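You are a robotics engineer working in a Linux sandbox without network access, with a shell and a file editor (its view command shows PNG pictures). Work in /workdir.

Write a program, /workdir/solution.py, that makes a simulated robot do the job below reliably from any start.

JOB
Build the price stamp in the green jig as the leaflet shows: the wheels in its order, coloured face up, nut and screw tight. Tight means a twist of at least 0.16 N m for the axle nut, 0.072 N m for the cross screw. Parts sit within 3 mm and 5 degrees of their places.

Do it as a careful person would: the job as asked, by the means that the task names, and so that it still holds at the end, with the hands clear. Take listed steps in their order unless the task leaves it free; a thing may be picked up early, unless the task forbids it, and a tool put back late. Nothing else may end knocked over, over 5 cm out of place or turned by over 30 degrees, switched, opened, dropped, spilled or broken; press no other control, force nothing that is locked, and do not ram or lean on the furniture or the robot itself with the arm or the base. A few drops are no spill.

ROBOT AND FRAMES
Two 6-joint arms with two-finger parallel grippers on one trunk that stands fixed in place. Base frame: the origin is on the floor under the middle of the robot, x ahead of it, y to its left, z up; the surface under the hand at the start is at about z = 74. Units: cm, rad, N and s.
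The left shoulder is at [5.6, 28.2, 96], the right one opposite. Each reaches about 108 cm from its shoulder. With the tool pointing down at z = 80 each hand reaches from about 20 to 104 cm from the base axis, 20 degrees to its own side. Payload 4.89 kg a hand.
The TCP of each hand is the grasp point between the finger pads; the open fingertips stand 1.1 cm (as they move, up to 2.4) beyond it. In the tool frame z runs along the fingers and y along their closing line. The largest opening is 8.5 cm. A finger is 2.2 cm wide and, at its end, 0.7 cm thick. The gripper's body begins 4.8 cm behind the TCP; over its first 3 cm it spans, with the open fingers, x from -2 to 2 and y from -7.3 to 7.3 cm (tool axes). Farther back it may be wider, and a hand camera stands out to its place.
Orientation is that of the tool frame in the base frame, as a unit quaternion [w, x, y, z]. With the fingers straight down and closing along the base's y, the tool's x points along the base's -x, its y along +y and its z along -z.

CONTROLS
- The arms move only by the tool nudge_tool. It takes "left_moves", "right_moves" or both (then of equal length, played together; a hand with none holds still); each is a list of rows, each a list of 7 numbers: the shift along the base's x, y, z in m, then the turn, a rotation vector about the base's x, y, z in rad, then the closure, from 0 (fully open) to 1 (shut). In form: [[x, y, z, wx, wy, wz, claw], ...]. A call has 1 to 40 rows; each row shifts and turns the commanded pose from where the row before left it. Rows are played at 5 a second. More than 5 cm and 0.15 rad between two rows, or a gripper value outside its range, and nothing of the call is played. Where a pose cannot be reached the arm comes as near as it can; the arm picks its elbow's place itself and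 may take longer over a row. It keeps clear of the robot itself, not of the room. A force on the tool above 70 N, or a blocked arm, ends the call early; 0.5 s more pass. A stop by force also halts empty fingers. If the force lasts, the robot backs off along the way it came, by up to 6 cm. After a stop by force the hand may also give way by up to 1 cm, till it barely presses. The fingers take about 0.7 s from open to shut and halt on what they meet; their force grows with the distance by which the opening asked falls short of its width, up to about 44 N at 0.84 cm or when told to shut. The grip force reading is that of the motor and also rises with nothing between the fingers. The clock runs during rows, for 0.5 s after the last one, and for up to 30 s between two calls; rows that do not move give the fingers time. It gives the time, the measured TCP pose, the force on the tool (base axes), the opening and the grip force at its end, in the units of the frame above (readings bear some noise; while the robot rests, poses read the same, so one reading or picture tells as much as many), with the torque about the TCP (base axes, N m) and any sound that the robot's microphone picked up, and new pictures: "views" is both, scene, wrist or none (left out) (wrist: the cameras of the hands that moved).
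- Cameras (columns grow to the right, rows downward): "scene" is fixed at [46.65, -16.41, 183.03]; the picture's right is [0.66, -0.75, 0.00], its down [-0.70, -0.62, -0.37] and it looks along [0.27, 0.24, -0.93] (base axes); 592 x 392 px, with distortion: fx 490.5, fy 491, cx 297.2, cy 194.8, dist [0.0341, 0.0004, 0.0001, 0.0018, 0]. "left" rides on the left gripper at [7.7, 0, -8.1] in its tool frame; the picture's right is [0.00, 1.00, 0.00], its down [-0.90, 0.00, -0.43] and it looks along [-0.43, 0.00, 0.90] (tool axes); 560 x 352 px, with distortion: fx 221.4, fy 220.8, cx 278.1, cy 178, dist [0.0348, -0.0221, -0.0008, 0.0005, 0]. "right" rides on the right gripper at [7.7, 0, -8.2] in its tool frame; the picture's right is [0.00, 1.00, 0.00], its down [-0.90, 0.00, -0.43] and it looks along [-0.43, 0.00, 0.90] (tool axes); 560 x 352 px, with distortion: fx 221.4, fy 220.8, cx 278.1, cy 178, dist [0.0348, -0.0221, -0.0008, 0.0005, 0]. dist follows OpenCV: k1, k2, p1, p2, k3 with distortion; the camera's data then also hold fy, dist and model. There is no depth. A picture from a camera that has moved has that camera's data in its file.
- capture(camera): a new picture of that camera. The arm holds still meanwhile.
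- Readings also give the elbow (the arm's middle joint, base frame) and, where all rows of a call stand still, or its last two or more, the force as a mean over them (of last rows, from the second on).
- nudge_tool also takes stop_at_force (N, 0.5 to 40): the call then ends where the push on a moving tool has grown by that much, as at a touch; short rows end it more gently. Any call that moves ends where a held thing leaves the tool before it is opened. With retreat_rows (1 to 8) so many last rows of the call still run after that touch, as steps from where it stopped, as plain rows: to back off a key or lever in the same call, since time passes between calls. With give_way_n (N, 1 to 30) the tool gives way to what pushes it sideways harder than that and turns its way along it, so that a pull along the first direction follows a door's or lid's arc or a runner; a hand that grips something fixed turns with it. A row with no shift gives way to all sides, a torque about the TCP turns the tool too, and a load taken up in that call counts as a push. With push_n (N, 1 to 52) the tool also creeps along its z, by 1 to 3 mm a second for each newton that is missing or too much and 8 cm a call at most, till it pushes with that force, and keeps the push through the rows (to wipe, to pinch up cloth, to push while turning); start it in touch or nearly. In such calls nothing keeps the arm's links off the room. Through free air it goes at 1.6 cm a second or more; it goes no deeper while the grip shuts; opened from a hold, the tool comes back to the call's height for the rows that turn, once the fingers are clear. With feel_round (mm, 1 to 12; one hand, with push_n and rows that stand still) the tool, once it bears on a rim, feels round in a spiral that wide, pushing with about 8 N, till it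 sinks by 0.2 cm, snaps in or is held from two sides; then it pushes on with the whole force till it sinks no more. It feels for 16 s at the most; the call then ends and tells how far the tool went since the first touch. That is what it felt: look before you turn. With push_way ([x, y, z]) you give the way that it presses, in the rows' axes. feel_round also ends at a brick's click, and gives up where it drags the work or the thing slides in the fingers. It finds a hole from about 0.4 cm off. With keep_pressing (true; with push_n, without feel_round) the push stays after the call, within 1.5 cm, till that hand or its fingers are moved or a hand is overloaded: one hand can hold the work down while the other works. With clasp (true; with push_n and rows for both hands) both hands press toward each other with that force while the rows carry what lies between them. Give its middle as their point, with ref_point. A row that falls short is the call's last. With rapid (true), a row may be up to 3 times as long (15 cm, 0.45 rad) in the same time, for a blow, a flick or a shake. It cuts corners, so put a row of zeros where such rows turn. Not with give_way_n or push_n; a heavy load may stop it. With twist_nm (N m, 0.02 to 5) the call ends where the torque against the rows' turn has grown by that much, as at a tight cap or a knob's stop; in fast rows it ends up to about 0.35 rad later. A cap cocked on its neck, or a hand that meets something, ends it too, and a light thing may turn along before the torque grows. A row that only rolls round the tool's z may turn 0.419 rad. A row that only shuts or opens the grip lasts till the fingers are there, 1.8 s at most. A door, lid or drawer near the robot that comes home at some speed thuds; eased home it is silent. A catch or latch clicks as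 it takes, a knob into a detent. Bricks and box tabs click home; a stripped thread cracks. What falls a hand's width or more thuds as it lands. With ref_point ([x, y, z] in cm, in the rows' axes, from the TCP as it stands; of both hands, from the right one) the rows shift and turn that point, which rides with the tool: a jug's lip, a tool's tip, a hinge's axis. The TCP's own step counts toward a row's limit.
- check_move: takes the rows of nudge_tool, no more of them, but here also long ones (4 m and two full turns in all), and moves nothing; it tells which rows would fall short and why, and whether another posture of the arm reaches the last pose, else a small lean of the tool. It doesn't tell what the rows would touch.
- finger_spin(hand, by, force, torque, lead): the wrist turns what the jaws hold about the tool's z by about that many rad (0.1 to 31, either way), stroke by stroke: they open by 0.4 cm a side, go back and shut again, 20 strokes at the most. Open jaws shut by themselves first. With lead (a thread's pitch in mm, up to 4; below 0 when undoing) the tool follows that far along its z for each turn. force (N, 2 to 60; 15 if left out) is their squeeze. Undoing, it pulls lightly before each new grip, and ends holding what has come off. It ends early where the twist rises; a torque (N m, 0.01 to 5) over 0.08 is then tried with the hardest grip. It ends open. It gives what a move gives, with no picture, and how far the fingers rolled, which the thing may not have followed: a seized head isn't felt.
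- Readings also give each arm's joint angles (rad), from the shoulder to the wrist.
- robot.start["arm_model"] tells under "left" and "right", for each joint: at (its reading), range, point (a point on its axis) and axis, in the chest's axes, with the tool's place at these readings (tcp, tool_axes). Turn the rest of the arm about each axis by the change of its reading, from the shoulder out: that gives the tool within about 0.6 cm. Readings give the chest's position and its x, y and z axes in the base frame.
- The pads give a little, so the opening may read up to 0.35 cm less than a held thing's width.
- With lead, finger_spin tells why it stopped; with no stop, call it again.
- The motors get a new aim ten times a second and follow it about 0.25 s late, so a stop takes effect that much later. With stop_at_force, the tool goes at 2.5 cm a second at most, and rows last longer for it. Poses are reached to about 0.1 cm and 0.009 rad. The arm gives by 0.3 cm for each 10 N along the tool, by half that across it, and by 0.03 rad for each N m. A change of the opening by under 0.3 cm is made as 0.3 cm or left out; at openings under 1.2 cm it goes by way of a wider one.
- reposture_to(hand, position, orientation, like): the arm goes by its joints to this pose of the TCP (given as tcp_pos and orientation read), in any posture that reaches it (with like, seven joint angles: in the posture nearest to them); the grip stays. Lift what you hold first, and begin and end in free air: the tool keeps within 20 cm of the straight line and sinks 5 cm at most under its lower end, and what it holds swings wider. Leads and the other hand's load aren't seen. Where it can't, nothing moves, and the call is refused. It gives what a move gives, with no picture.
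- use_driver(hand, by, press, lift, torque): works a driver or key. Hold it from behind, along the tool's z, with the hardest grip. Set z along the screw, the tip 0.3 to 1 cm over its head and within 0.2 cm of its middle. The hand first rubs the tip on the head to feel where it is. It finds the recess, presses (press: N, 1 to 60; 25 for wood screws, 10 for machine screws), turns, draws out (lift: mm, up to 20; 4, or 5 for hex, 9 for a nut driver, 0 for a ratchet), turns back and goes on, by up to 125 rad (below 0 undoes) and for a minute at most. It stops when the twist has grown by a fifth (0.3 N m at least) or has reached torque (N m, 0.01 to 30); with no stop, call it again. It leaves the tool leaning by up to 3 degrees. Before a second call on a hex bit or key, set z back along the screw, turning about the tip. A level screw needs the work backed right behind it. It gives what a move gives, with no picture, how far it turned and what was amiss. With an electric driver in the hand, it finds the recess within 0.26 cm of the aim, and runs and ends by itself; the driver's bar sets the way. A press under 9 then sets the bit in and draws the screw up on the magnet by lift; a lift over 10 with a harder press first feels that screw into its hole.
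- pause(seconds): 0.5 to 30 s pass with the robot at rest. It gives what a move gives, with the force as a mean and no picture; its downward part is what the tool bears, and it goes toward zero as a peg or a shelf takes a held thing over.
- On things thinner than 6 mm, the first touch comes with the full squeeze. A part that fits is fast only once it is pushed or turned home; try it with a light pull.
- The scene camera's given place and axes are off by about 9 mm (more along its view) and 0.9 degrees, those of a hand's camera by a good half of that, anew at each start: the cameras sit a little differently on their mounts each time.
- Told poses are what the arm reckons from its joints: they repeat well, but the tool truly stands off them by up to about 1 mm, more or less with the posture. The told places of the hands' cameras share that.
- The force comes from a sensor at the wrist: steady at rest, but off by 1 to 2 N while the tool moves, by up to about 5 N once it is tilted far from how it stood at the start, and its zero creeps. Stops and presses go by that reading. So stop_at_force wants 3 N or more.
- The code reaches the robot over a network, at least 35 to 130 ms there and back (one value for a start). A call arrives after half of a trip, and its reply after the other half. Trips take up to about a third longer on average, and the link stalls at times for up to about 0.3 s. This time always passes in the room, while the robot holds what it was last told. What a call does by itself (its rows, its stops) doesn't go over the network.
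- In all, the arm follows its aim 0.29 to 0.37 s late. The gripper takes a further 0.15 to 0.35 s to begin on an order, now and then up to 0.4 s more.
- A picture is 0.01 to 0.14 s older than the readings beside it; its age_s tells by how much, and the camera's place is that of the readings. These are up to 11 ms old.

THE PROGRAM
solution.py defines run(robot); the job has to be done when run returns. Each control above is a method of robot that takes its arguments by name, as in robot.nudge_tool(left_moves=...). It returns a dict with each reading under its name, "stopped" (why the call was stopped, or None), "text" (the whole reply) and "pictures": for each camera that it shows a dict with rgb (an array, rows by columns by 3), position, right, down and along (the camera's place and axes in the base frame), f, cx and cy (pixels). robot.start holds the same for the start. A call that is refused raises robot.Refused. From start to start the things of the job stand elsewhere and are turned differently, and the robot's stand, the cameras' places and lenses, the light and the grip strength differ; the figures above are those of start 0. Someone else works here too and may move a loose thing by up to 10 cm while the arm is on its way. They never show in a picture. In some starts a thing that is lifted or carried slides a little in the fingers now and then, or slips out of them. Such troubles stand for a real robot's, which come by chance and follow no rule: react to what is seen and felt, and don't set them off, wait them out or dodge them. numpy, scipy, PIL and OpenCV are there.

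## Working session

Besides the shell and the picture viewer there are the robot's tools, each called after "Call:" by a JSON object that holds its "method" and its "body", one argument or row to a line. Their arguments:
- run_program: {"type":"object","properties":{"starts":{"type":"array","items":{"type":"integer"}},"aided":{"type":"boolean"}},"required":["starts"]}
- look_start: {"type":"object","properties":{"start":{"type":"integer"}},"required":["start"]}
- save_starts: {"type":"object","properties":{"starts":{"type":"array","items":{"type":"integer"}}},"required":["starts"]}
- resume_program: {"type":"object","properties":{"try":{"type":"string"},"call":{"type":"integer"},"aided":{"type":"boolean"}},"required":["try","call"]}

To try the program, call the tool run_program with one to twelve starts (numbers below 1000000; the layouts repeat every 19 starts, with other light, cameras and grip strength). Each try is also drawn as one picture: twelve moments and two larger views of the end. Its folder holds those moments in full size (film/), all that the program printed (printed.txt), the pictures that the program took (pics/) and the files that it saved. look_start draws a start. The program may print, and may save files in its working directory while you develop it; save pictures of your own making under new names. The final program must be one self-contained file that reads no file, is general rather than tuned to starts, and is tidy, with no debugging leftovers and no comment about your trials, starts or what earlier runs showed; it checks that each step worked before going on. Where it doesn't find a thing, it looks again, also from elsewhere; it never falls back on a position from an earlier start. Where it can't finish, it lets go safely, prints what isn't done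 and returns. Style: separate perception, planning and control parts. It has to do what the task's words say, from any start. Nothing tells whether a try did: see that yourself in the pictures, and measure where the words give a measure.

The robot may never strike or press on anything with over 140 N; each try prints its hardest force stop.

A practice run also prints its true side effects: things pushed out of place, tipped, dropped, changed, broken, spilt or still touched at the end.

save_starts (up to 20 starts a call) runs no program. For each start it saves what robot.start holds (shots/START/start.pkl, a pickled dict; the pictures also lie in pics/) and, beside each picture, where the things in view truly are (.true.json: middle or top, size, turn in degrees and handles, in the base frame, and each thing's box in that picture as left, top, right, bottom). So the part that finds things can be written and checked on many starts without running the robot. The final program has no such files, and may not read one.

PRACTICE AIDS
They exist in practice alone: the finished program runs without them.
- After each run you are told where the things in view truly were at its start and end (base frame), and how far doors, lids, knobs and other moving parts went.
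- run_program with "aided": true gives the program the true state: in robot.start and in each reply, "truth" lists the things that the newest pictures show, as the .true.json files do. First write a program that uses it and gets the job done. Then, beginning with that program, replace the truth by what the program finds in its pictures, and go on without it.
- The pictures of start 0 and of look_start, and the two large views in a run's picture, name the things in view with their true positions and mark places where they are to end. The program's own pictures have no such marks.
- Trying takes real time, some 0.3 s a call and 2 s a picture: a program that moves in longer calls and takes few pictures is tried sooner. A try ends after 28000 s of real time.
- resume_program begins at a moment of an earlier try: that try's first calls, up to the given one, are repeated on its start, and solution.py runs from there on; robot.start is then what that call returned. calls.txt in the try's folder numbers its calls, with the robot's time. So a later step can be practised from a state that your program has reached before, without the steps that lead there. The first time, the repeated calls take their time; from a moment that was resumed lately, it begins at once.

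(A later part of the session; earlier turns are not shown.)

```bash
cd /workdir; cat dev/p7_planning.py dev/p8_arm.py
```

```text
# ======================================================================================
# Planning: keeping clear of things
# ======================================================================================

CRUISE = TABLE + 11.0
MARGIN = 1.0
FULL_OPENING, PALM = 8.51, 4.8


class Setback(Exception):
    """A step did not work out, but may be tried again."""


class Impasse(Exception):
    """The job can't be finished."""


@functools.lru_cache(maxsize=256)
def hand_bulk(opening):
    """The hand with its body and the housing of its camera."""
    return Shape([*hand_shape(opening).solids, prism(rectangle(-2, 2, -3.8, 3.8), -7.8, -PALM),
                  prism(rectangle(-5.8, 10.3, -2.6, 2.6), -13, -7.4)])


class Rig:
    """An arm as it is to move: its links, its hand at some opening, and its load in the tool frame."""

    def __init__(self, arm, opening, load=None):
        self.arm, self.linkage, self.load = arm, arm.linkage, load
        self.shape = hand_bulk(round(opening, 1))
        self.hull = np.vstack([self.shape.corners, self.shape.points[::15], *([load.points[::5]] if load else [])])

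    def spheres(self, tool):
        """Centres and radii that cover it all, or None out of reach."""
        links = self.linkage.posture(tool)
        return links and (np.vstack([links[0], apply(tool, self.hull)]), np.append(links[1], np.zeros(len(self.hull))))

    def raised(self, tool, level=CRUISE):
        return shifted(tool, EZ * max(0.0, level - apply(tool, self.hull)[:, 2].min()))

    def leeway(self, tool, points, with_load=False):
        """How far the hand stays from the points as it comes straight down to the pose."""
        gaps = [9.0]
        points = points[np.linalg.norm(points - tool[:3, 3], axis=1) < 17]
        for height in (0, 1.5, 3, 5, 8) if len(points) else ():
            local = apply(inverse(shifted(tool, EZ * height)), points)
            gaps.append(-self.shape.depth(local).max())
            if with_load:
                gaps.append(-self.load.shape.depth(apply(inverse(self.load.frame), local)).max())
        return min(gaps)


class Room:
    """What stands in the arms' way. All but walls, leaflet and arms stays under the cruising height."""

    def __init__(self):
        self.jig, self.walls, self.easels = None, [], []
        self.parked = {}
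        self.stamp = []
        self.strays = {}

    def bodies(self, but=None):
        return [body for body in (self.jig, *self.stamp, *self.strays.values()) if body and body is not but]

    def points(self, but=None):
        return np.vstack([np.zeros((0, 3)), *(body.points[::2] for body in self.bodies(but))])

    def blockers(self, but=None):
        return self.easels + self.bodies(but)

    @contextlib.contextmanager
    def including(self, part):
        """Counts the part in with the stamp for the time being."""
        self.stamp.append(part)
        try:
            yield
        finally:
            self.stamp.remove(part)

    def holds(self, point):
        """Whether a point lies in the work area round the jig."""
        x, y, _ = apply(inverse(self.jig.frame), point)
        return -70 < x < 70 and -42 < y < 45 and all(point @ normal < offset for normal, offset in self.walls)

    def clearance(self, rig, tool):
        """How far all of the rig stays from the walls, the leaflet and the other arm, which is parked."""
        spheres = rig.spheres(tool)
        if not spheres:
            return -math.inf
        centres, radii = spheres
        gaps = [offset - centres @ normal for normal, offset in self.walls]
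        gaps += [-easel.shape.depth(apply(inverse(easel.frame), centres)) for easel in self.easels]
        gaps += [(cdist(centres, others) - sizes).min(1) - 2
                 for arm, (others, sizes) in self.parked.items() if arm is not rig.arm]
        return min((float((gap - radii).min()) for gap in gaps), default=math.inf)

    def admits(self, rig, tool):
        return min(self.clearance(rig, tool), self.clearance(rig, rig.raised(tool))) > MARGIN

    def route(self, rig, start, goal):
        """Waypoints: up to the cruising height, across, drawing back where need be, and down."""
        least = min(MARGIN, self.clearance(rig, start) - 0.3, self.clearance(rig, goal) - 0.3)
        for extra, back, on in sorted(itertools.product((0, 3, 8), (0, 8, 16, 26), (0, 8, 16, 26)), key=sum):
            first, last = rig.raised(start, CRUISE + extra), rig.raised(goal, CRUISE + extra)
            across = [first, shifted(first, -EX * back), shifted(last, -EX * on), last]
            legs = [rig.linkage.between(a, b, 3.0, 0.2) for a, b in itertools.pairwise([start, *across, goal])]
            if (all(rig.raised(tool)[2, 3] < tool[2, 3] + 0.7 for leg in legs[1:-1] for tool in leg)
                    and all(self.clearance(rig, tool) >= max(least, -1) for leg in legs for tool in leg[:-1])):
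                return [*across, goal]
        raise Setback("the arm has no clear way")


# ======================================================================================
# Planning: where to look from
# ======================================================================================

def viewpoint(room, arm, target, heading, distance, tilt=0.0, level=TABLE + 4):
    """A clear pose in which the camera aims at the target, leaning as far as the reach demands; or None."""
    rig, camera = Rig(arm, FULL_OPENING), arm.mount.true
    across = rot(EZ * arm.linkage.bearing(pose(target, DOWN)))[:, 1]
    for lean, extra in itertools.product((0, 12, 24, 36), (0, 5)):
        axes = rot(across * -rad(lean)) @ tool_axes(heading, tilt)
        tool = rig.raised(pose(target - axes @ apply(camera, EZ * (distance + extra)), axes), level)
        eye = apply(tool, camera[:3, 3])
        if (room.admits(rig, tool) and rig.leeway(tool, room.points()) > 1.5
                and not any(easel.hides(eye, np.array([target]), 0.5)[0] for easel in room.easels)):
            return tool
    return None


def close_viewpoints(room, arm, target, distance, first, blockers):
    """Two poses that show the target from well apart, or None; first is the heading that is tried first."""
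    tools, sights = [], []
    for turn in (0, 70, -70, 35, -35, 105, -105, 140, -140):
        tool = viewpoint(room, arm, target, first + rad(turn), distance)
        if tool is None:
            continue
        eye = apply(tool, arm.mount.true[:3, 3])
        apart = all(unit(eye - target) @ sight < math.cos(rad(19)) for sight in sights)
        if apart and not any(body.hides(eye, np.array([target]), 0.6)[0] for body in blockers):
            tools.append(tool)
            sights.append(unit(eye - target))
        if len(tools) == 2:
            return tools
    return None


# ======================================================================================
# Planning: the steps of the job, and how to hold each part
# ======================================================================================

NUT_TWIST, SCREW_TWIST = 0.22, 0.11


@dataclass
class Pinch:
    """A way to hold a part: where the fingertips go in its frame, and the tool's headings there."""
    point: tuple
    width: float
    opening: float
    headings: tuple = tuple(range(0, 360, 15))
    on_floor: bool = False

    def tool(self, heading, tilt):
        """The tool's pose in the part's frame. A tilted hand holds with the lower corners of its pads."""
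        axes = tool_axes(heading, tilt)
        along = min(0.85, 2 * abs(tilt))
        tips = self.point - axes[:, 0] * math.copysign(along, tilt) + EZ * (1.1 - along) * abs(math.sin(tilt))
        return pose(tips - axes[:, 2] * fingertip(self.width), axes)


BY_AXLE = Pinch((0, 0, 5.8), 0.8, 3.0)
BY_BLOCK = Pinch((0, 0, 3.6), 2.6, 4.5, (0, 180))
BY_BLOCK_ENDS = Pinch((0, 0, 4.5), 3.2, 5.0, (90, 270))
BY_WHEEL = Pinch((0, 0, 0.15), 3.95, 5.1)
BY_SPACER = Pinch((0, 0, 0.04), 2.55, 3.6)
BY_COVER = Pinch((2.3, 0, 0.04), 3.0, 4.2, (0, 180))
BY_NUT = Pinch((0, 0, 0.3), 2.78, 3.9)
BY_SHANK = Pinch((-1.0, 0, 0), 0.4, 1.5, (180,), True)
BY_HEAD = Pinch((0.69, 0, 0), 0.87, 1.8, (0, 180), True)
BY_LENGTH = Pinch((0, 0, 0), 1.81, 2.9, (90, 270), True)
BY_HEAD_FROM_ABOVE = Pinch((0, 0, SHANK + 0.05), 0.87, 1.8)
BY_HEAD_END_ON = Pinch((0, 0, SHANK - 0.1), 0.87, 1.8)
BY_NECK = Pinch((-0.35, 0, 0.45), 2.95, 4.3, (180,))
BY_HANDLE = Pinch((2.6, 0, 0.6), 3.5, 4.8, (0, 180))
BY_HANDLE_END_ON = Pinch((0, 0, 6.2), 3.25, 4.7)
BY_KNOB = Pinch((6.3, 0, 2.3), 2.7, 4.4, (0, 180))


@dataclass
class Thread:
    """How the fingers screw a part down: the hold, its way (cm), the lead (mm) and the twist (N m)."""
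    pinch: Pinch
    travel: float
    lead: float
    twist: float


@dataclass
class Step:
    """A part and its seat. Positions are in the frame of the axle plate as it lies in the jig."""
    kind: Kind
    pinches: tuple
    seat: tuple
    ledges: tuple
    aside: tuple
    heading: float = None
    thread: Thread = None
    end_on: Pinch = None

    @property
    def on_axle(self):
        return self.seat[0] == 0 and self.seat[2] > 0

    def goal(self, plate, held):
        """The tool's pose with the part in its seat; a round part is turned to suit the hand."""
        seat = plate @ pose(self.seat)
        if self.heading is not None:
            turn = yaw_of(plate) + self.heading - split_axes((seat @ inverse(held))[:3, :3])[0]
            seat = seat @ level_pose((0, 0, 0), turn)
        return seat @ inverse(held)

    def hover(self, plate, goal):
        """The pose in which one picture shows both the part and where it goes."""
        return shifted(goal, plate[:3, :3] @ self.aside + EZ * (self.ledges[0] + 0.6))


def assembly_steps(wheel_order):
    """The leaflet's steps. Ledges are the heights over a seat at which a part may catch on its way down."""
    def on_axle(kind, pinch, height, aside=(3, 0, 0), heading=0.0, thread=None):
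        ledges = tuple(top - height for top in (AXLE, AXLE - 1.85) if top > height + 0.3)
        return Step(kind, (pinch,), (0, 0, height), ledges, aside, heading, thread)

    steps = [Step(AXLE_PLATE, (BY_AXLE,), (0, 0, 0), (0.35,), (0, 0, 1.8)),
             Step(HANDLE_BLOCK, (BY_BLOCK, BY_BLOCK_ENDS), (BLOCK_X, 0, PLATE), (0.82,), (0, 0, 2.0))]
    height = PLATE
    for tint in wheel_order:
        steps += [on_axle(WHEELS[tint], BY_WHEEL, height), on_axle(SPACER_RING, BY_SPACER, height + WHEEL)]
        height += WHEEL + SPACER
    return steps[:-1] + [
        on_axle(COVER_PLATE, BY_COVER, COVER_SEAT, (0, -3.5, 0.2), None),
        on_axle(AXLE_NUT, BY_NUT, AXLE - 0.68, (0, 3, 0), math.pi / 2, Thread(BY_NUT, 0.8, 1.25, NUT_TWIST)),
        Step(CROSS_SCREW, (BY_SHANK, BY_HEAD, BY_LENGTH), (BLOCK_X, 0, COVER_SEAT + COVER - 0.82), (0.82, 0.49),
             (0, 1.5, 0), math.pi / 2, Thread(BY_HEAD_FROM_ABOVE, SHANK - 0.82, 0.8, 0.05), BY_HEAD_END_ON),
        Step(SCREWDRIVER, (BY_NECK, BY_HANDLE), (BLOCK_X, 0, COVER_SEAT + COVER + SCREW - SHANK + 0.6), (0.0,),
             (0, 1.5, 0), math.pi / 2, None, BY_HANDLE_END_ON)]


@dataclass
class Grasp:
    """An arm's pose at a part. A direct one serves to fit the part; others only to lay it down elsewhere."""
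    arm: object
    pinch: Pinch
    tool: np.ndarray
    direct: bool


def serves(room, step, plate, rig, pinch):
    """Whether the rig can fit its load as it holds it."""
    if pinch is not step.pinches[0]:
        return False
    if step.end_on:
        return rig.arm.hand == "right" and lean_of(rig.load.frame @ pose(rotation=DOWN)) < 0.01
    goal = step.goal(plate, rig.load.frame)
    hover = step.hover(plate, goal)
    return (lean_of(goal @ pose(rotation=DOWN)) < rad(19 if step.kind is HANDLE_BLOCK else 5)
            and all(room.admits(rig, tool) and rig.linkage.spare(tool) > 1.5 for tool in (goal, hover)))


def plan_grasp(room, arms, step, plate, part, clutter):
    """The best grasp: clear of things, upright, and fit for the step if there is such a one."""
    points = np.vstack([room.points(part), clutter])
    options = []
    for arm, pinch in itertools.product(arms, step.pinches):
        for heading, tilt in itertools.product(pinch.headings, (0, 10, -10, 18, -18, 27, -27, 36, -36)):
            tool = part.frame @ pinch.tool(rad(heading), rad(tilt))
            if arm.linkage.spare(tool) > 1.2 and lean_of(tool @ pose(rotation=DOWN)) < rad(40):
                held = inverse(tool) @ part.frame
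                direct = abs(tilt) < 19 and serves(room, step, plate, Rig(arm, pinch.width, Body(part.shape, held)), pinch)
                cost = (2.5 * (not direct) + abs(tilt) / 25 + 0.15 * abs(arm.linkage.roll(tool))
                        + 0.4 * (arm is not arms[0]) + (step.kind is AXLE_PLATE) * (1 - math.sin(rad(heading))))
                options.append((cost, Grasp(arm, pinch, tool, direct)))
    best, least = None, 14.0
    for cost, grasp in sorted(options, key=lambda option: option[0]):
        rig = Rig(grasp.arm, grasp.pinch.opening)
        if cost < least and room.admits(rig, grasp.tool):
            leeway = rig.leeway(grasp.tool, points)
            cost += 1.2 * max(0.0, 1.2 - leeway) + 10 * max(0.0, 0.3 - leeway)
            if cost < least:
                best, least = grasp, cost
    if best is None:
        raise Setback(f"the {step.kind.name} lies where no hand can take it")
    return best


def plan_laying(room, rig, kind, clutter):
    """The tool's pose with its load at rest on a free spot in front of the jig."""
    points = np.vstack([room.points(), clutter])
    tree, options = cKDTree(points[:, :2]), []
    turns = (-90, -120, -150) if kind.upright else (0, 30, -30)
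    for x, y, turn in itertools.product(range(-12, 20, 2), range(-13, -30, -2), range(-180, 180, 30)):
        place = room.jig.frame @ level_pose((x, y, 0), rad(turn)) @ kind.at_rest
        tool = place @ inverse(rig.load.frame)
        free = tree.query(apply(place, rig.load.shape.corners[::6])[:, :2])[0].min()
        cost = (max(0.0, 5 - free) + math.hypot(x - 5, y + 16) / 20 + 0.7 * (turn not in turns)
                + 0.1 * abs(rig.linkage.roll(tool)))
        options.append((cost, tool))
    for _, tool in sorted(options, key=lambda option: option[0]):
        if room.admits(rig, tool) and rig.leeway(tool, points, with_load=True) > 1:
            return tool
    raise Setback(f"there is no free spot for the {kind.name}")


def plan_nesting(goal, held):
    """The axle plate's way into its close pocket: round end first, drawn against the wall there, then levelled."""
    seat = goal @ held
    return [seat @ pose((x - 1.5, 0, z), rot(EY * -rad(tilt))) @ pose((1.5, 0, 0)) @ inverse(held)
            for x, z, tilt in ((0.9, 1.0, 15), (0.9, 0, 15), (-0.2, 0, 15), (-0.12, -0.03, 2), (-0.03, -0.06, 0))]


def plan_offering(room):
    """The right hand's pose as it offers a thing, thick end first, to the left."""
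    axes = tool_axes(rad(-90), rad(-45))
    return pose(apply(room.jig.frame, (12, -19, 13)) - axes[:, 2] * fingertip(0.5), axes)


def plan_taking(upright, pinch):
    """The left hand's pose as it holds a thing end on; upright is the pose of its standing model."""
    along = -upright[:3, 2]
    back = unit(-EX + along * along[0])
    return pose(apply(upright, pinch.point) - along * fingertip(pinch.width),
                np.column_stack([back, np.cross(along, back), along]))


# ======================================================================================
# Control: one arm
# ======================================================================================

class Arm:
    def __init__(self, robot, hand):
        self.robot, self.hand, self.reply = robot, hand, robot.start
        chest = pose(robot.start["chest position"], np.transpose(robot.start["chest axes"]))
        self.linkage = Linkage(robot.start["arm_model"][hand], chest)
        self.mount = Mount(self.tool, robot.start["pictures"][hand])
        self.side = 1 if hand == "left" else -1
        self.closure = 0.0
        self.load, self.load_width, self.lost_at = None, 0.0, None

    def reading(self, name):
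        return np.array(self.reply[f"{self.hand}_{name}"], float)

    @property
    def tool(self):
        w, x, y, z = self.reading("orientation")
        return pose(self.reading("tcp_pos"), Rotation.from_quat([x, y, z, w]).as_matrix())

    @property
    def opening(self):
        return float(self.reading("opening"))

    @property
    def rig(self):
        return Rig(self, self.opening, self.load)

    def play(self, steps, **options):
        """Plays steps of [shift in cm, turn]; tells whether they were stopped."""
        rows = [[*(float(v) / 100 for v in step[:3]), *map(float, step[3:]), self.closure] for step in steps]
        for first in range(0, len(rows), 40):
            self.reply = self.robot.nudge_tool(**{f"{self.hand}_moves": rows[first:first + 40]}, **options)
            if self.load and self.opening < 0.55 * self.load_width:
                self.load, self.lost_at = None, self.tool[:3, 3]
                raise Setback("the part slipped out of the fingers")
            if self.reply["stopped"]:
                return True
        return False

    def feel(self, *goals, stride=0.4, turn=0.12, **options):
        """Goes straight from goal to goal; tells whether it was stopped."""
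        way = [self.tool]
        for goal in goals:
            if norm(offset_between(way[-1], goal)) > 1e-4:
                way += self.linkage.between(way[-1], goal, stride, turn)
        steps = [[*(b[:3, 3] - a[:3, 3]), *rotvec(b[:3, :3] @ a[:3, :3].T)] for a, b in itertools.pairwise(way)]
        return self.play(steps + [np.zeros(6)], **options)

    def move(self, *goals, stride=4.0, **options):
        """Goes through free air."""
        if self.feel(*goals, stride=stride, **options) or norm((self.tool - goals[-1])[:3, 3]) > 1.0:
            raise Setback(f"the {self.hand} arm was held up on its way")

    def settle(self, goal, tolerance=0.025):
        """Goes to a goal close by and works off the error that the joints' friction leaves."""
        for _ in range(4):
            self.feel(goal, stride=1.0)
            if norm((self.tool - goal)[:2, 3]) < tolerance:
                break

    def lower(self, bottom, wary):
        """Goes straight down till it touches, slowly round the wary heights; tells whether it touched."""
        height, steps = self.tool[2, 3], []
        while height > bottom + 0.01:
            slow = any(-0.25 < height - level < 0.7 for level in wary)
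            steps.append(min(0.1 if slow else 0.35, height - bottom))
            height -= steps[-1]
        return self.play([[0, 0, -step, 0, 0, 0] for step in [*steps, 0]], stop_at_force=4)

    def lift(self, height, stride=1.0):
        self.feel(shifted(self.tool, EZ * height), stride=stride)

    def grip(self, opening):
        self.load = None
        closure = float(np.clip(1 - opening / FULL_OPENING, 0, 1))
        if closure != self.closure:
            self.closure = closure
            self.play(np.zeros((3, 6)))

    def take(self, pinch, shape, frame):
        """Shuts the fingers on a part at that pose and checks its width."""
        self.grip(0)
        if abs(self.opening - pinch.width) > 0.12 + 0.06 * pinch.width:
            self.grip(max(pinch.opening, self.opening + 0.8))
            raise Setback("the fingers did not shut on the part as planned")
        held = inverse(self.tool) @ frame
        self.load, self.load_width = Body(shape, shifted(held, -EY * apply(held, pinch.point)[1])), self.opening

    def release(self):
        self.grip(self.opening + 0.9)

    def spin(self, lead, twist):
        """Turns what lies between the fingers for a while; tells whether it came up to the twist."""
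        self.load = None
        self.reply = self.robot.finger_spin(hand=self.hand, by=16.0, force=20, torque=twist, lead=lead)
        self.closure = 1 - self.opening / FULL_OPENING
        return "rose to the torque" in (self.reply["stopped"] or "")

    def drive(self, twist):
        """Works the screwdriver that it holds over a screw; tells whether it came up to the twist."""
        self.reply = self.robot.use_driver(hand=self.hand, by=40.0, press=10, lift=4, torque=twist)
        return "twist" in (self.reply["stopped"] or "")

    def look(self):
        picture = self.robot.capture(camera=self.hand)["pictures"][self.hand]
        return View(picture, self.mount, self.reading("tcp_pos"), self.opening)


class Pilot:
    """Moves one arm at a time through the room, with the other one parked."""

    def __init__(self, arms, room):
        self.arms, self.room, self.busy = arms, room, set(arms)
        self.rests = {arm: pose((42, 33 * arm.side, 102), DOWN) for arm in arms}
        room.parked = {arm: Rig(arm, FULL_OPENING).spheres(self.rests[arm]) for arm in arms}

    def nearest_first(self, point):
        return sorted(self.arms, key=lambda arm: norm(arm.linkage.base - point) - 10 * (arm in self.busy))

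    def park(self, arm):
        if arm in self.busy:
            arm.move(*self.room.route(arm.rig, arm.tool, self.rests[arm]))
            self.busy.remove(arm)

    def travel(self, arm, goal):
        for other in self.arms:
            if other is not arm:
                self.park(other)
        self.busy.add(arm)
        *across, last = self.room.route(arm.rig, arm.tool, goal)
        if across[-1][2, 3] < last[2, 3] + 1.5:
            arm.move(*across, last)
        else:
            arm.move(*across)
            arm.move(last, stride=0.5, stop_at_force=8)

    def view_from(self, arm, tool):
        if arm.opening < FULL_OPENING - 0.5:
            arm.move(arm.rig.raised(arm.tool), stride=2.0)
            arm.grip(FULL_OPENING)
        self.travel(arm, tool)
        return arm.look()
```

```bash
cd /workdir; cat dev/p9_control.py
```

```text
# ======================================================================================
# Control: looking round
# ======================================================================================

# Where each hand surveys from: offsets from the jig's middle, heading and tilt (degrees)
SURVEY = {"left": [(-25, 0, 0, 0), (-2, 3, 0, 0), (-2, 28, 0, 0), (8, 35, 15, 20), (-25, 28, 0, 0), (-20, 30, 75, 20)],
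          "right": [(-25, -5, 0, 0), (-2, -8, 0, 0), (-2, -28, 0, 0), (8, -38, 0, 20), (-2, -46, 0, 0), (-25, -35, 0, 0)]}
# How the jig is viewed for calibration: heading, tilt, distance, and aim to the side
CALIBRATION = [(0, 0, 32, 0), (0, 0, 23, -10), (0, 0, 23, 10), (0, 25, 26, 0),
               (60, 0, 23, 0), (100, 0, 30, 0), (-60, 0, 23, 0), (-100, 0, 30, 0)]


class Scout:
    """Takes the cameras round and finds things with them."""

    def __init__(self, pilot):
        self.pilot, self.room, self.arms = pilot, pilot.room, pilot.arms
        self.survey_views, self.taken = [], []

    def get_bearings(self):
        """Finds the jig, the leaflet and the walls, and calibrates both cameras on the jig."""
        views, jig, leaflet = [], None, None
        for x, y, z in ((48, 24, 104), (44, 14, 110), (54, 30, 108)):
            for arm in self.arms:
                for tool in (pose((x, y * arm.side, z), DOWN),
                             pose((x + 4, y * arm.side, z), tool_axes(rad(-15 * arm.side), rad(28)))):
                    views.append(self.pilot.view_from(arm, tool))
            jig = find_jig(views) if jig is None else jig
            leaflet = None if jig is None else find_leaflet(views[1::2], jig)
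            if leaflet is not None:
                break
        else:
            raise Setback("the jig and its leaflet were not found")
        self.room.jig, self.room.easels = Body(JIG_SHAPE, jig), [Body(EASEL_SHAPE, leaflet)]
        for arm in reversed(self.arms):
            views += self.calibrate(arm)
        self.room.easels = [Body(EASEL_SHAPE, refit_leaflet(views, leaflet))]
        walls = (find_wall(views, self.room.jig.frame, outward, np.arange(near, far, 0.3), self.room.easels)
                 for outward, near, far in ((-EX, 35, 85), (EY, 20, 60)))
        self.room.walls = [(normal, offset - 1) for normal, offset in filter(None, walls)]

    def calibrate(self, arm):
        views = []
        for further in (0, 4):
            middle = apply(self.room.jig.frame, (5, 0, 1))
            tools = (viewpoint(self.room, arm, middle + EY * aside, rad(heading), distance + further, rad(tilt), CRUISE + 1)
                     for heading, tilt, distance, aside in CALIBRATION)
            views += [self.pilot.view_from(arm, tool) for tool in tools if tool is not None]
            jig = calibrate(views, self.room.jig.frame) if len(views) > 3 else None
            if jig and jig.support > 0.5:
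                self.room.jig = jig
                return views
        raise Setback(f"the {arm.hand} camera could not be calibrated on the jig")

    def read_leaflet(self):
        leaflet, arm, views = self.room.easels[0].frame, self.arms[0], []
        for x, heading, distance in ((3, 0, 32), (12, -15, 28), (-6, 10, 30), (3, 0, 40)):
            tool = viewpoint(self.room, arm, apply(leaflet @ SHEET, (x, 25, 1)), rad(heading), distance, rad(48), CRUISE)
            if tool is not None:
                views.append(self.pilot.view_from(arm, tool))
                order = read_wheel_order(views, refit_leaflet(views, leaflet))
                if order:
                    return order
        raise Setback("the order of the wheels could not be read from the leaflet")

    def survey(self, height=98.0, shift=(0.0, 0.0)):
        middle = apply(self.room.jig.frame, (5, 0, 0))[:2] + shift
        self.survey_views, self.taken = [], []
        for arm in sorted(self.arms, key=lambda arm: arm not in self.pilot.busy):
            for x, y, heading, tilt in SURVEY[arm.hand]:
                tools = (pose((*(middle + (x - back, y - arm.side * back)), height), tool_axes(rad(heading), rad(tilt)))
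                         for back in (0, 4, 8, 12))
                tool = next((tool for tool in tools if self.room.admits(Rig(arm, FULL_OPENING), tool)), None)
                if tool is not None:
                    self.survey_views.append(self.pilot.view_from(arm, tool))

    def close_views(self, target, distance, blockers, heading=None):
        for arm in self.pilot.nearest_first(target):
            first = arm.linkage.bearing(pose(target, DOWN)) - rad(35) if heading is None else heading
            tools = close_viewpoints(self.room, arm, target, distance, first, blockers)
            if tools:
                return [self.pilot.view_from(arm, tool) for tool in tools]
        return []

    def inspect(self, kind, lead, follow=True):
        """Looks closely at a lead, and round it if the part has been moved; gives (part, views) or None."""
        blockers = self.room.blockers(self.room.strays.get(kind))
        views = self.close_views(lead.middle, kind.distance, all_but_jig(blockers))
        if not views:
            return None
        part = kind.grounded(views, kind.examine(views, kind.seed(lead.frame), blockers).frame, blockers)
        if part.support > kind.least_support:
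            return part, views
        nearby = candidates(kind, views[-1:], blockers, self.room.holds, 4) if follow else []
        if nearby and nearby[0].support > kind.least_support - 0.1:
            return self.inspect(kind, nearby[0], False)
        return None

    def searches(self, kind, near):
        """Sets of views to search, with what stood in them and is gone: near a point, then ever new surveys."""
        if near is not None:
            yield self.close_views(np.array([*near[:2], TABLE + 1.0]), 28, []), []
        if kind is not CROSS_SCREW:
            yield self.survey_views, self.taken
        for height, shift in ((93, (0, 0)), (99, (-7, 6)), (91, (5, -6))):
            self.survey(height, shift)
            yield self.survey_views, []

    def find(self, kind, lead=None, near=None):
        """A loose part of that kind, and the close views that show it."""
        found = lead and self.inspect(kind, lead)
        searches = self.searches(kind, near)
        while not found:
            views, gone = next(searches, (None, None))
            if views is None:
                raise Setback(f"no {kind.name} was found")
            blockers = self.room.blockers(self.room.strays.get(kind)) + gone
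            leads = [body for body in candidates(kind, views, blockers, self.room.holds)[:4] if body.support > 0.33]
            found = next(filter(None, (self.inspect(kind, body) for body in leads)), None)
        if kind in self.room.strays:
            self.room.strays[kind] = found[0]
        return found

    def check(self, part, rise=0.0):
        """Where a part of the stamp truly sits; it is sought up to that far above its pose."""
        views = self.close_views(part.middle, 21, [], yaw_of(self.room.jig.frame) + rad(55))
        return refit_placed(views, part, rise, self.room.blockers(part)), views


# ======================================================================================
# Control: building the stamp
# ======================================================================================

ATTEMPTS = 8
PECKS = [np.array([radius * math.cos(angle), radius * math.sin(angle), 0])
         for radius, start in ((1, 0), (1.73, 30), (2, 0)) for angle in np.radians(start + np.array([0, 180, 60, 240, 120, 300]))]


class Builder:
    def __init__(self, robot):
        self.left, self.right = self.arms = [Arm(robot, hand) for hand in ("left", "right")]
        self.room = Room()
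        self.pilot = Pilot(self.arms, self.room)
        self.scout = Scout(self.pilot)
        self.plate = None
        self.steps = None
        self.first_places = {}
        self.screw_tight = False

    def prepare(self):
        self.scout.get_bearings()
        self.steps = assembly_steps(self.scout.read_leaflet())
        self.plate = self.room.jig.frame @ pose((0, 0, JIG_TOP + 0.02))
        self.scout.survey()
        self.clear_the_jig(*self.steps[:2])

    def assemble(self):
        while self.steps:
            self.persist(self.steps[0], self.use_screwdriver if self.steps[0].kind is SCREWDRIVER else self.mount)
            self.steps.pop(0)
        self.square_handle()

    def left_to_do(self):
        if self.steps is None:
            return "the whole stamp"
        return ", ".join([*(step.kind.name for step in self.steps), "squaring the handle"])

    def clear_the_jig(self, plate_step, block_step):
        """Notes where the two tall parts stand, and takes the block away if it lies on the jig."""
        for kind in (AXLE_PLATE, HANDLE_BLOCK):
            self.room.strays[kind], _ = self.scout.find(kind)
        if plate_step.kind.shape.depth(apply(inverse(self.plate), self.room.strays[HANDLE_BLOCK].points) * (1, 1, 0.05)).max() > -1.5:
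            self.persist(block_step, None)

    def persist(self, step, mount):
        """Gets a part and mounts it, or lays it aside; after a setback it is sought anew."""
        lead, near, touched = self.room.strays.get(step.kind), None, np.zeros((0, 3))
        misplaced = None
        for _ in range(ATTEMPTS):
            part, views = misplaced or self.scout.find(step.kind, lead, near)
            blockers = [*self.room.easels, part]
            clutter = clutter_points(views, self.scout.survey_views, part.middle, blockers)
            lead, near, misplaced = part, None, None
            try:
                grasp = plan_grasp(self.room, self.pilot.nearest_first(part.middle), step, self.plate, part,
                                   np.vstack([clutter, touched]))
                if not self.pick(step.kind, part, grasp):
                    touched = np.vstack([touched, self.back_off(grasp)])
                elif mount and grasp.direct:
                    misplaced = mount(step, grasp.arm)
                    if not misplaced:
                        return
                else:
                    lead = self.lay_down(step.kind, grasp.arm)
                    if not mount:
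                        return
            except Setback as setback:
                print(f"{step.kind.name}: {setback}; trying again")
                lead, near = self.recover(step, lead)
        raise Setback(f"the {step.kind.name} could not be fitted")

    def recover(self, step, lead):
        """Empties the hands; tells where to look for the part: (a lead, a point)."""
        if self.left.load and self.left.load.shape is DRIVER_SHAPE:
            with contextlib.suppress(Setback):
                self.hand_back(step)
        near = None
        for arm in self.arms:
            if arm.load:
                with contextlib.suppress(Setback):
                    lead = self.lay_down(step.kind, arm)
            if arm.load:
                raise Impasse(f"the {step.kind.name} could not be laid down")
            if arm.lost_at is not None:
                lead, near, arm.lost_at = None, arm.lost_at, None
        return lead, near

    def pick(self, kind, part, grasp):
        """Takes the part up; False if the fingers met something on their way down."""
        arm, pinch, level = grasp.arm, grasp.pinch, grasp.tool[2, 3]
        above = shifted(grasp.tool, EZ * (part.points[:, 2].max() - apply(part.frame, pinch.point)[2] + 2.2))
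        self.pilot.travel(arm, Rig(arm, pinch.opening).raised(above))
        arm.grip(pinch.opening)
        self.pilot.travel(arm, above)
        arm.settle(above)
        again = fit([arm.look()], part.shape, part.frame, (0.1, 0.1, 0.02, 0, 0, 0.02), blockers=self.room.blockers(part))
        if again.support < 0.35 or norm(again.middle - part.middle) > 0.35:
            raise Setback("it is no longer where it was seen")
        self.first_places.setdefault(kind, part.frame)
        touched = arm.lower(level - 0.35 * pinch.on_floor, [level])
        if touched and arm.tool[2, 3] > level + 0.25:
            return False
        arm.take(pinch, part.shape, part.frame)
        self.scout.taken.append(part)
        self.room.strays.pop(kind, None)
        arm.lift(2.0, 0.5)
        return True

    @staticmethod
    def back_off(grasp):
        """Lifts the hand off what it met; gives points there for the next plan to avoid."""
        arm, half = grasp.arm, grasp.arm.opening / 2
        tips = apply(arm.tool, [(0, side * (half + 0.35), fingertip(arm.opening)) for side in (-1, 1)])
        arm.lift(2.0)
        return tips

    def set_down(self, arm, goal):
        self.pilot.travel(arm, shifted(goal, EZ * 3))
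        arm.lower(goal[2, 3] - 1.2, [goal[2, 3]])

    def lay_down(self, kind, arm):
        """Lays the load on a free spot in front of the jig, within reach of both hands."""
        middle = apply(self.room.jig.frame, (3, -20, 0))
        clutter = clutter_points([], self.scout.survey_views, middle, self.room.easels + self.scout.taken, 24, 0.6)
        for _ in range(3):
            goal = plan_laying(self.room, arm.rig, kind, clutter)
            self.set_down(arm, goal)
            part = Body(kind.shape, arm.tool @ arm.load.frame)
            if arm.tool[2, 3] < goal[2, 3] + 0.8:
                break
            clutter = np.vstack([clutter, part.points])
            arm.lift(2.0)
        else:
            arm.lower(goal[2, 3] - 1.2, [goal[2, 3]])
        arm.release()
        arm.lift(2.0)
        if kind in (AXLE_PLATE, HANDLE_BLOCK):
            self.room.strays[kind] = part
        return part

    def hand_over(self, step):
        """The right hand offers what it holds across, and the left takes it end on."""
        upright = step.kind.upright
        self.pilot.travel(self.right, plan_offering(self.room))
        self.right.load = refit_held(self.right.look(), self.right.load)
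        part = Body(upright.shape, self.right.tool @ self.right.load.frame @ upright.frame)
        self.take_over(self.left, self.right, plan_taking(part.frame, step.end_on), step.end_on, part)

    def hand_back(self, step):
        """The reverse of the hand-over."""
        pinch, upright = step.pinches[0], step.kind.upright
        offered = plan_offering(self.room) @ inverse(pinch.tool(math.pi, 0)) @ upright.frame
        self.pilot.travel(self.left, plan_taking(offered, step.end_on))
        self.left.load = refit_held(self.left.look(), self.left.load)
        part = Body(step.kind.shape, self.left.tool @ self.left.load.frame @ inverse(upright.frame))
        self.take_over(self.right, self.left, part.frame @ pinch.tool(math.pi, 0), pinch, part)

    def take_over(self, taker, giver, goal, pinch, part):
        def short_of(tool, distance):
            return tool @ pose((0, 0, -distance))

        taker.grip(pinch.opening)
        self.pilot.busy.add(taker)
        try:
            taker.move(short_of(goal, 14), short_of(goal, 6))
            taker.move(short_of(goal, 0.9), stride=0.5, stop_at_force=6)
            taker.settle(short_of(goal, 0.9))
            taker.feel(goal, stride=0.1, stop_at_force=4)
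            taker.take(pinch, part.shape, part.frame)
            giver.release()
            giver.feel(short_of(giver.tool, 4), stride=0.5)
            giver.move(short_of(giver.tool, 8))
        finally:
            taker.move(short_of(goal, 10), stride=2.0)

    def aim(self, step, arm):
        """From one picture of the load and the stamp: the tool's pose with the load in its seat."""
        view, taken = arm.look(), arm.load
        arm.load = refit_held(view, taken)
        slide = offset_between(taken.frame, arm.load.frame)
        if arm.load.support < 0.3 or norm(slide[:3]) > 0.35 or norm(slide[3:5]) > rad(4):
            raise Setback("it has shifted in the fingers")

        def refit(body):
            blockers = [*self.room.blockers(body), Body(arm.load.shape, view.tool @ arm.load.frame)]
            return fit([view], body.shape, body.frame, (0.3, 0.3, 0.01, 0, 0, 0.01), blockers=blockers)

        stamp = {body.shape: body for body in self.room.stamp}
        if step.kind is AXLE_PLATE:
            plate = refit(self.room.jig).frame @ pose((0, 0, JIG_TOP + 0.02))
        elif step.end_on:
            plate = refit(stamp[COVER_SHAPE]).frame @ pose((0, 0, -COVER_SEAT))
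        else:
            plate = refit(stamp[AXLE_SHAPE]).frame
        if step.kind is COVER_PLATE:
            x, y, _ = (refit(stamp[BLOCK_SHAPE]).frame - plate)[:3, 3]
            plate = level_pose(plate[:3, 3], math.atan2(y, x))
        return step.goal(plate, arm.load.frame)

    def mount(self, step, arm):
        """Brings the load into its seat and lets go. If it then sits wrong, gives (part, views)."""
        if step.end_on:
            self.hand_over(step)
            arm = self.left
        for _ in range(2):
            self.pilot.travel(arm, step.hover(self.plate, step.goal(self.plate, arm.load.frame)))
            goal = self.aim(step, arm)
            height = self.nest(arm, goal) if step.kind is AXLE_PLATE else self.feel_in(step, arm, goal)
            if height < 0.2 or (step.kind is AXLE_PLATE and height < 0.5) or (step.on_axle and height < step.ledges[0] - 1):
                break
            arm.lift(2.0)
        else:
            raise Setback("it would not go in")
        held, seat = arm.tool @ arm.load.frame, self.plate @ pose(step.seat)
        part = Body(arm.load.shape, level_pose(seat[:3, 3], yaw_of(held)))
        if step.thread:
            part.frame[:3, 3] = held[:3, 3]
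            return self.screw_down(arm, part, step.thread)
        arm.release()
        arm.lift(step.ledges[0] + 1 - height, 0.7)
        with self.room.including(part):
            seen, views = self.scout.check(part, step.ledges[0])
        offset = offset_between(part.frame, seen.frame)
        if seen.support > 0.4 and norm(offset[:3]) < 0.27 and norm(offset[3:5]) < rad(1.3 if step.kind is AXLE_PLATE else 3.5):
            part.frame = level_pose((*seen.frame[:2, 3], seat[2, 3]), yaw_of(seen.frame))
        elif seen.support > 0.4 or height > 0.2:
            return seen, views
        self.room.stamp.append(part)
        if step.kind is AXLE_PLATE:
            self.plate = part.frame
        return None

    @staticmethod
    def nest(arm, goal):
        """Sets the axle plate in its pocket. Gives the height at which it ends."""
        start, *way = plan_nesting(goal, arm.load.frame)
        arm.settle(start)
        arm.feel(*way, stride=0.1, turn=0.02, stop_at_force=20)
        return ((arm.tool - goal) @ arm.load.frame)[2, 3]

    def feel_in(self, step, arm, goal):
        """Lowers the load; where it catches it is tried round about. Gives the height at which it ends."""
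        level, wary = step.ledges[0] + 0.5, [goal[2, 3] + ledge for ledge in (*step.ledges, 0)]
        bottom = max(goal[2, 3] - 0.3, self.plate[2, 3] + AXLE - PALM + 0.25)
        spot, pecks = shifted(goal, EZ * level), iter(())
        while True:
            arm.settle(spot)
            touched = arm.lower(bottom, wary)
            height = (arm.tool - goal)[2, 3]
            if height < 0.2 or not touched:
                return height
            if height < level - 0.2:
                entered = height < step.ledges[0] - 0.2
                level, middle = height, pose(arm.tool[:3, 3], goal[:3, :3])
                pecks = iter(PECKS[:6] if entered and step.on_axle else PECKS)
                pitch = 0.07 if entered else 0.12
            offset = next(pecks, None)
            if offset is None:
                return height
            arm.play([[0, 0, 0.25, 0, 0, 0]])
            spot = shifted(middle, offset * pitch + EZ * 0.25)

    def screw_down(self, arm, part, thread):
        """Runs the part that was just set on its thread down with the fingers, and checks that it is home."""
        axis = level_pose(part.frame[:3, 3], split_axes(arm.tool[:3, :3])[0])
        arm.release()
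        arm.settle(axis @ thread.pinch.tool(0, 0))
        stops = 0
        for _ in range(8 if part.shape is NUT_SHAPE else 3):
            stops += arm.spin(thread.lead, thread.twist)
            if arm.opening < thread.pinch.width - 0.3:
                arm.lift(3.0)
                raise Setback("it has left its thread")
            if stops == (2 if part.shape is NUT_SHAPE else 1):
                break
        arm.lift(3.0)
        part.frame = shifted(part.frame, -EZ * thread.travel)
        self.room.stamp.append(part)
        seen, _ = self.scout.check(part, thread.travel)
        if part.shape is NUT_SHAPE and (not stops or seen.support > 0.4 and seen.frame[2, 3] > part.frame[2, 3] + 0.3):
            raise Impasse("the nut does not go home and tight")

    def use_screwdriver(self, step, arm):
        """Tightens the screw, and puts the screwdriver back where it lay."""
        if not self.screw_tight:
            self.hand_over(step)
            for _ in range(4):
                self.pilot.travel(self.left, step.hover(self.plate, step.goal(self.plate, self.left.load.frame)))
                self.left.settle(self.aim(step, self.left))
                self.screw_tight = self.left.drive(SCREW_TWIST)
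                self.left.lift(2.0)
                if self.screw_tight:
                    break
            else:
                raise Setback("the screw did not come tight")
            self.hand_back(step)
        self.set_down(arm, self.first_places[step.kind] @ inverse(refit_held(arm.look(), arm.load).frame))
        arm.release()
        arm.lift(3.0)

    def square_handle(self):
        """Tightening drags the block round on its pins; a pinch at the knob sets it straight again."""
        block = next(body for body in self.room.stamp if body.shape is BLOCK_SHAPE)
        straight = level_pose(self.plate[:3, 3], yaw_of(self.room.jig.frame)) @ pose((BLOCK_X, 0, PLATE))
        for _ in range(3):
            block.frame = self.scout.check(block)[0].frame
            if abs(wrap(yaw_of(block.frame) - yaw_of(straight))) < rad(1.8):
                return
            arm, goal = self.left, straight @ BY_KNOB.tool(math.pi, 0)
            self.pilot.travel(arm, Rig(arm, BY_KNOB.opening).raised(goal))
            arm.grip(BY_KNOB.opening)
            self.pilot.travel(arm, shifted(goal, EZ * 3))
            arm.settle(shifted(goal, EZ * 3))
            arm.lower(goal[2, 3], [goal[2, 3]])
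            arm.grip(0)
            arm.release()
            arm.lift(3.0)
        if abs(wrap(yaw_of(self.scout.check(block)[0].frame) - yaw_of(straight))) > rad(4):
            raise Setback("the handle block stays askew")

    def stand_back(self):
        """Sets down whatever is still held, and takes both hands out of the way."""
        for arm in self.arms:
            with contextlib.suppress(Setback):
                if arm.load:
                    arm.lower(arm.tool[2, 3] + TABLE - apply(arm.tool, arm.load.points)[:, 2].min() - 0.5, [])
                    arm.release()
                self.pilot.park(arm)


def run(robot):
    builder = Builder(robot)
    try:
        builder.prepare()
        builder.assemble()
        print("The stamp is built.")
    except (Setback, Impasse, robot.Refused) as trouble:
        print(f"Stopped: {trouble}. Not done: {builder.left_to_do()}.")
    builder.stand_back()
```

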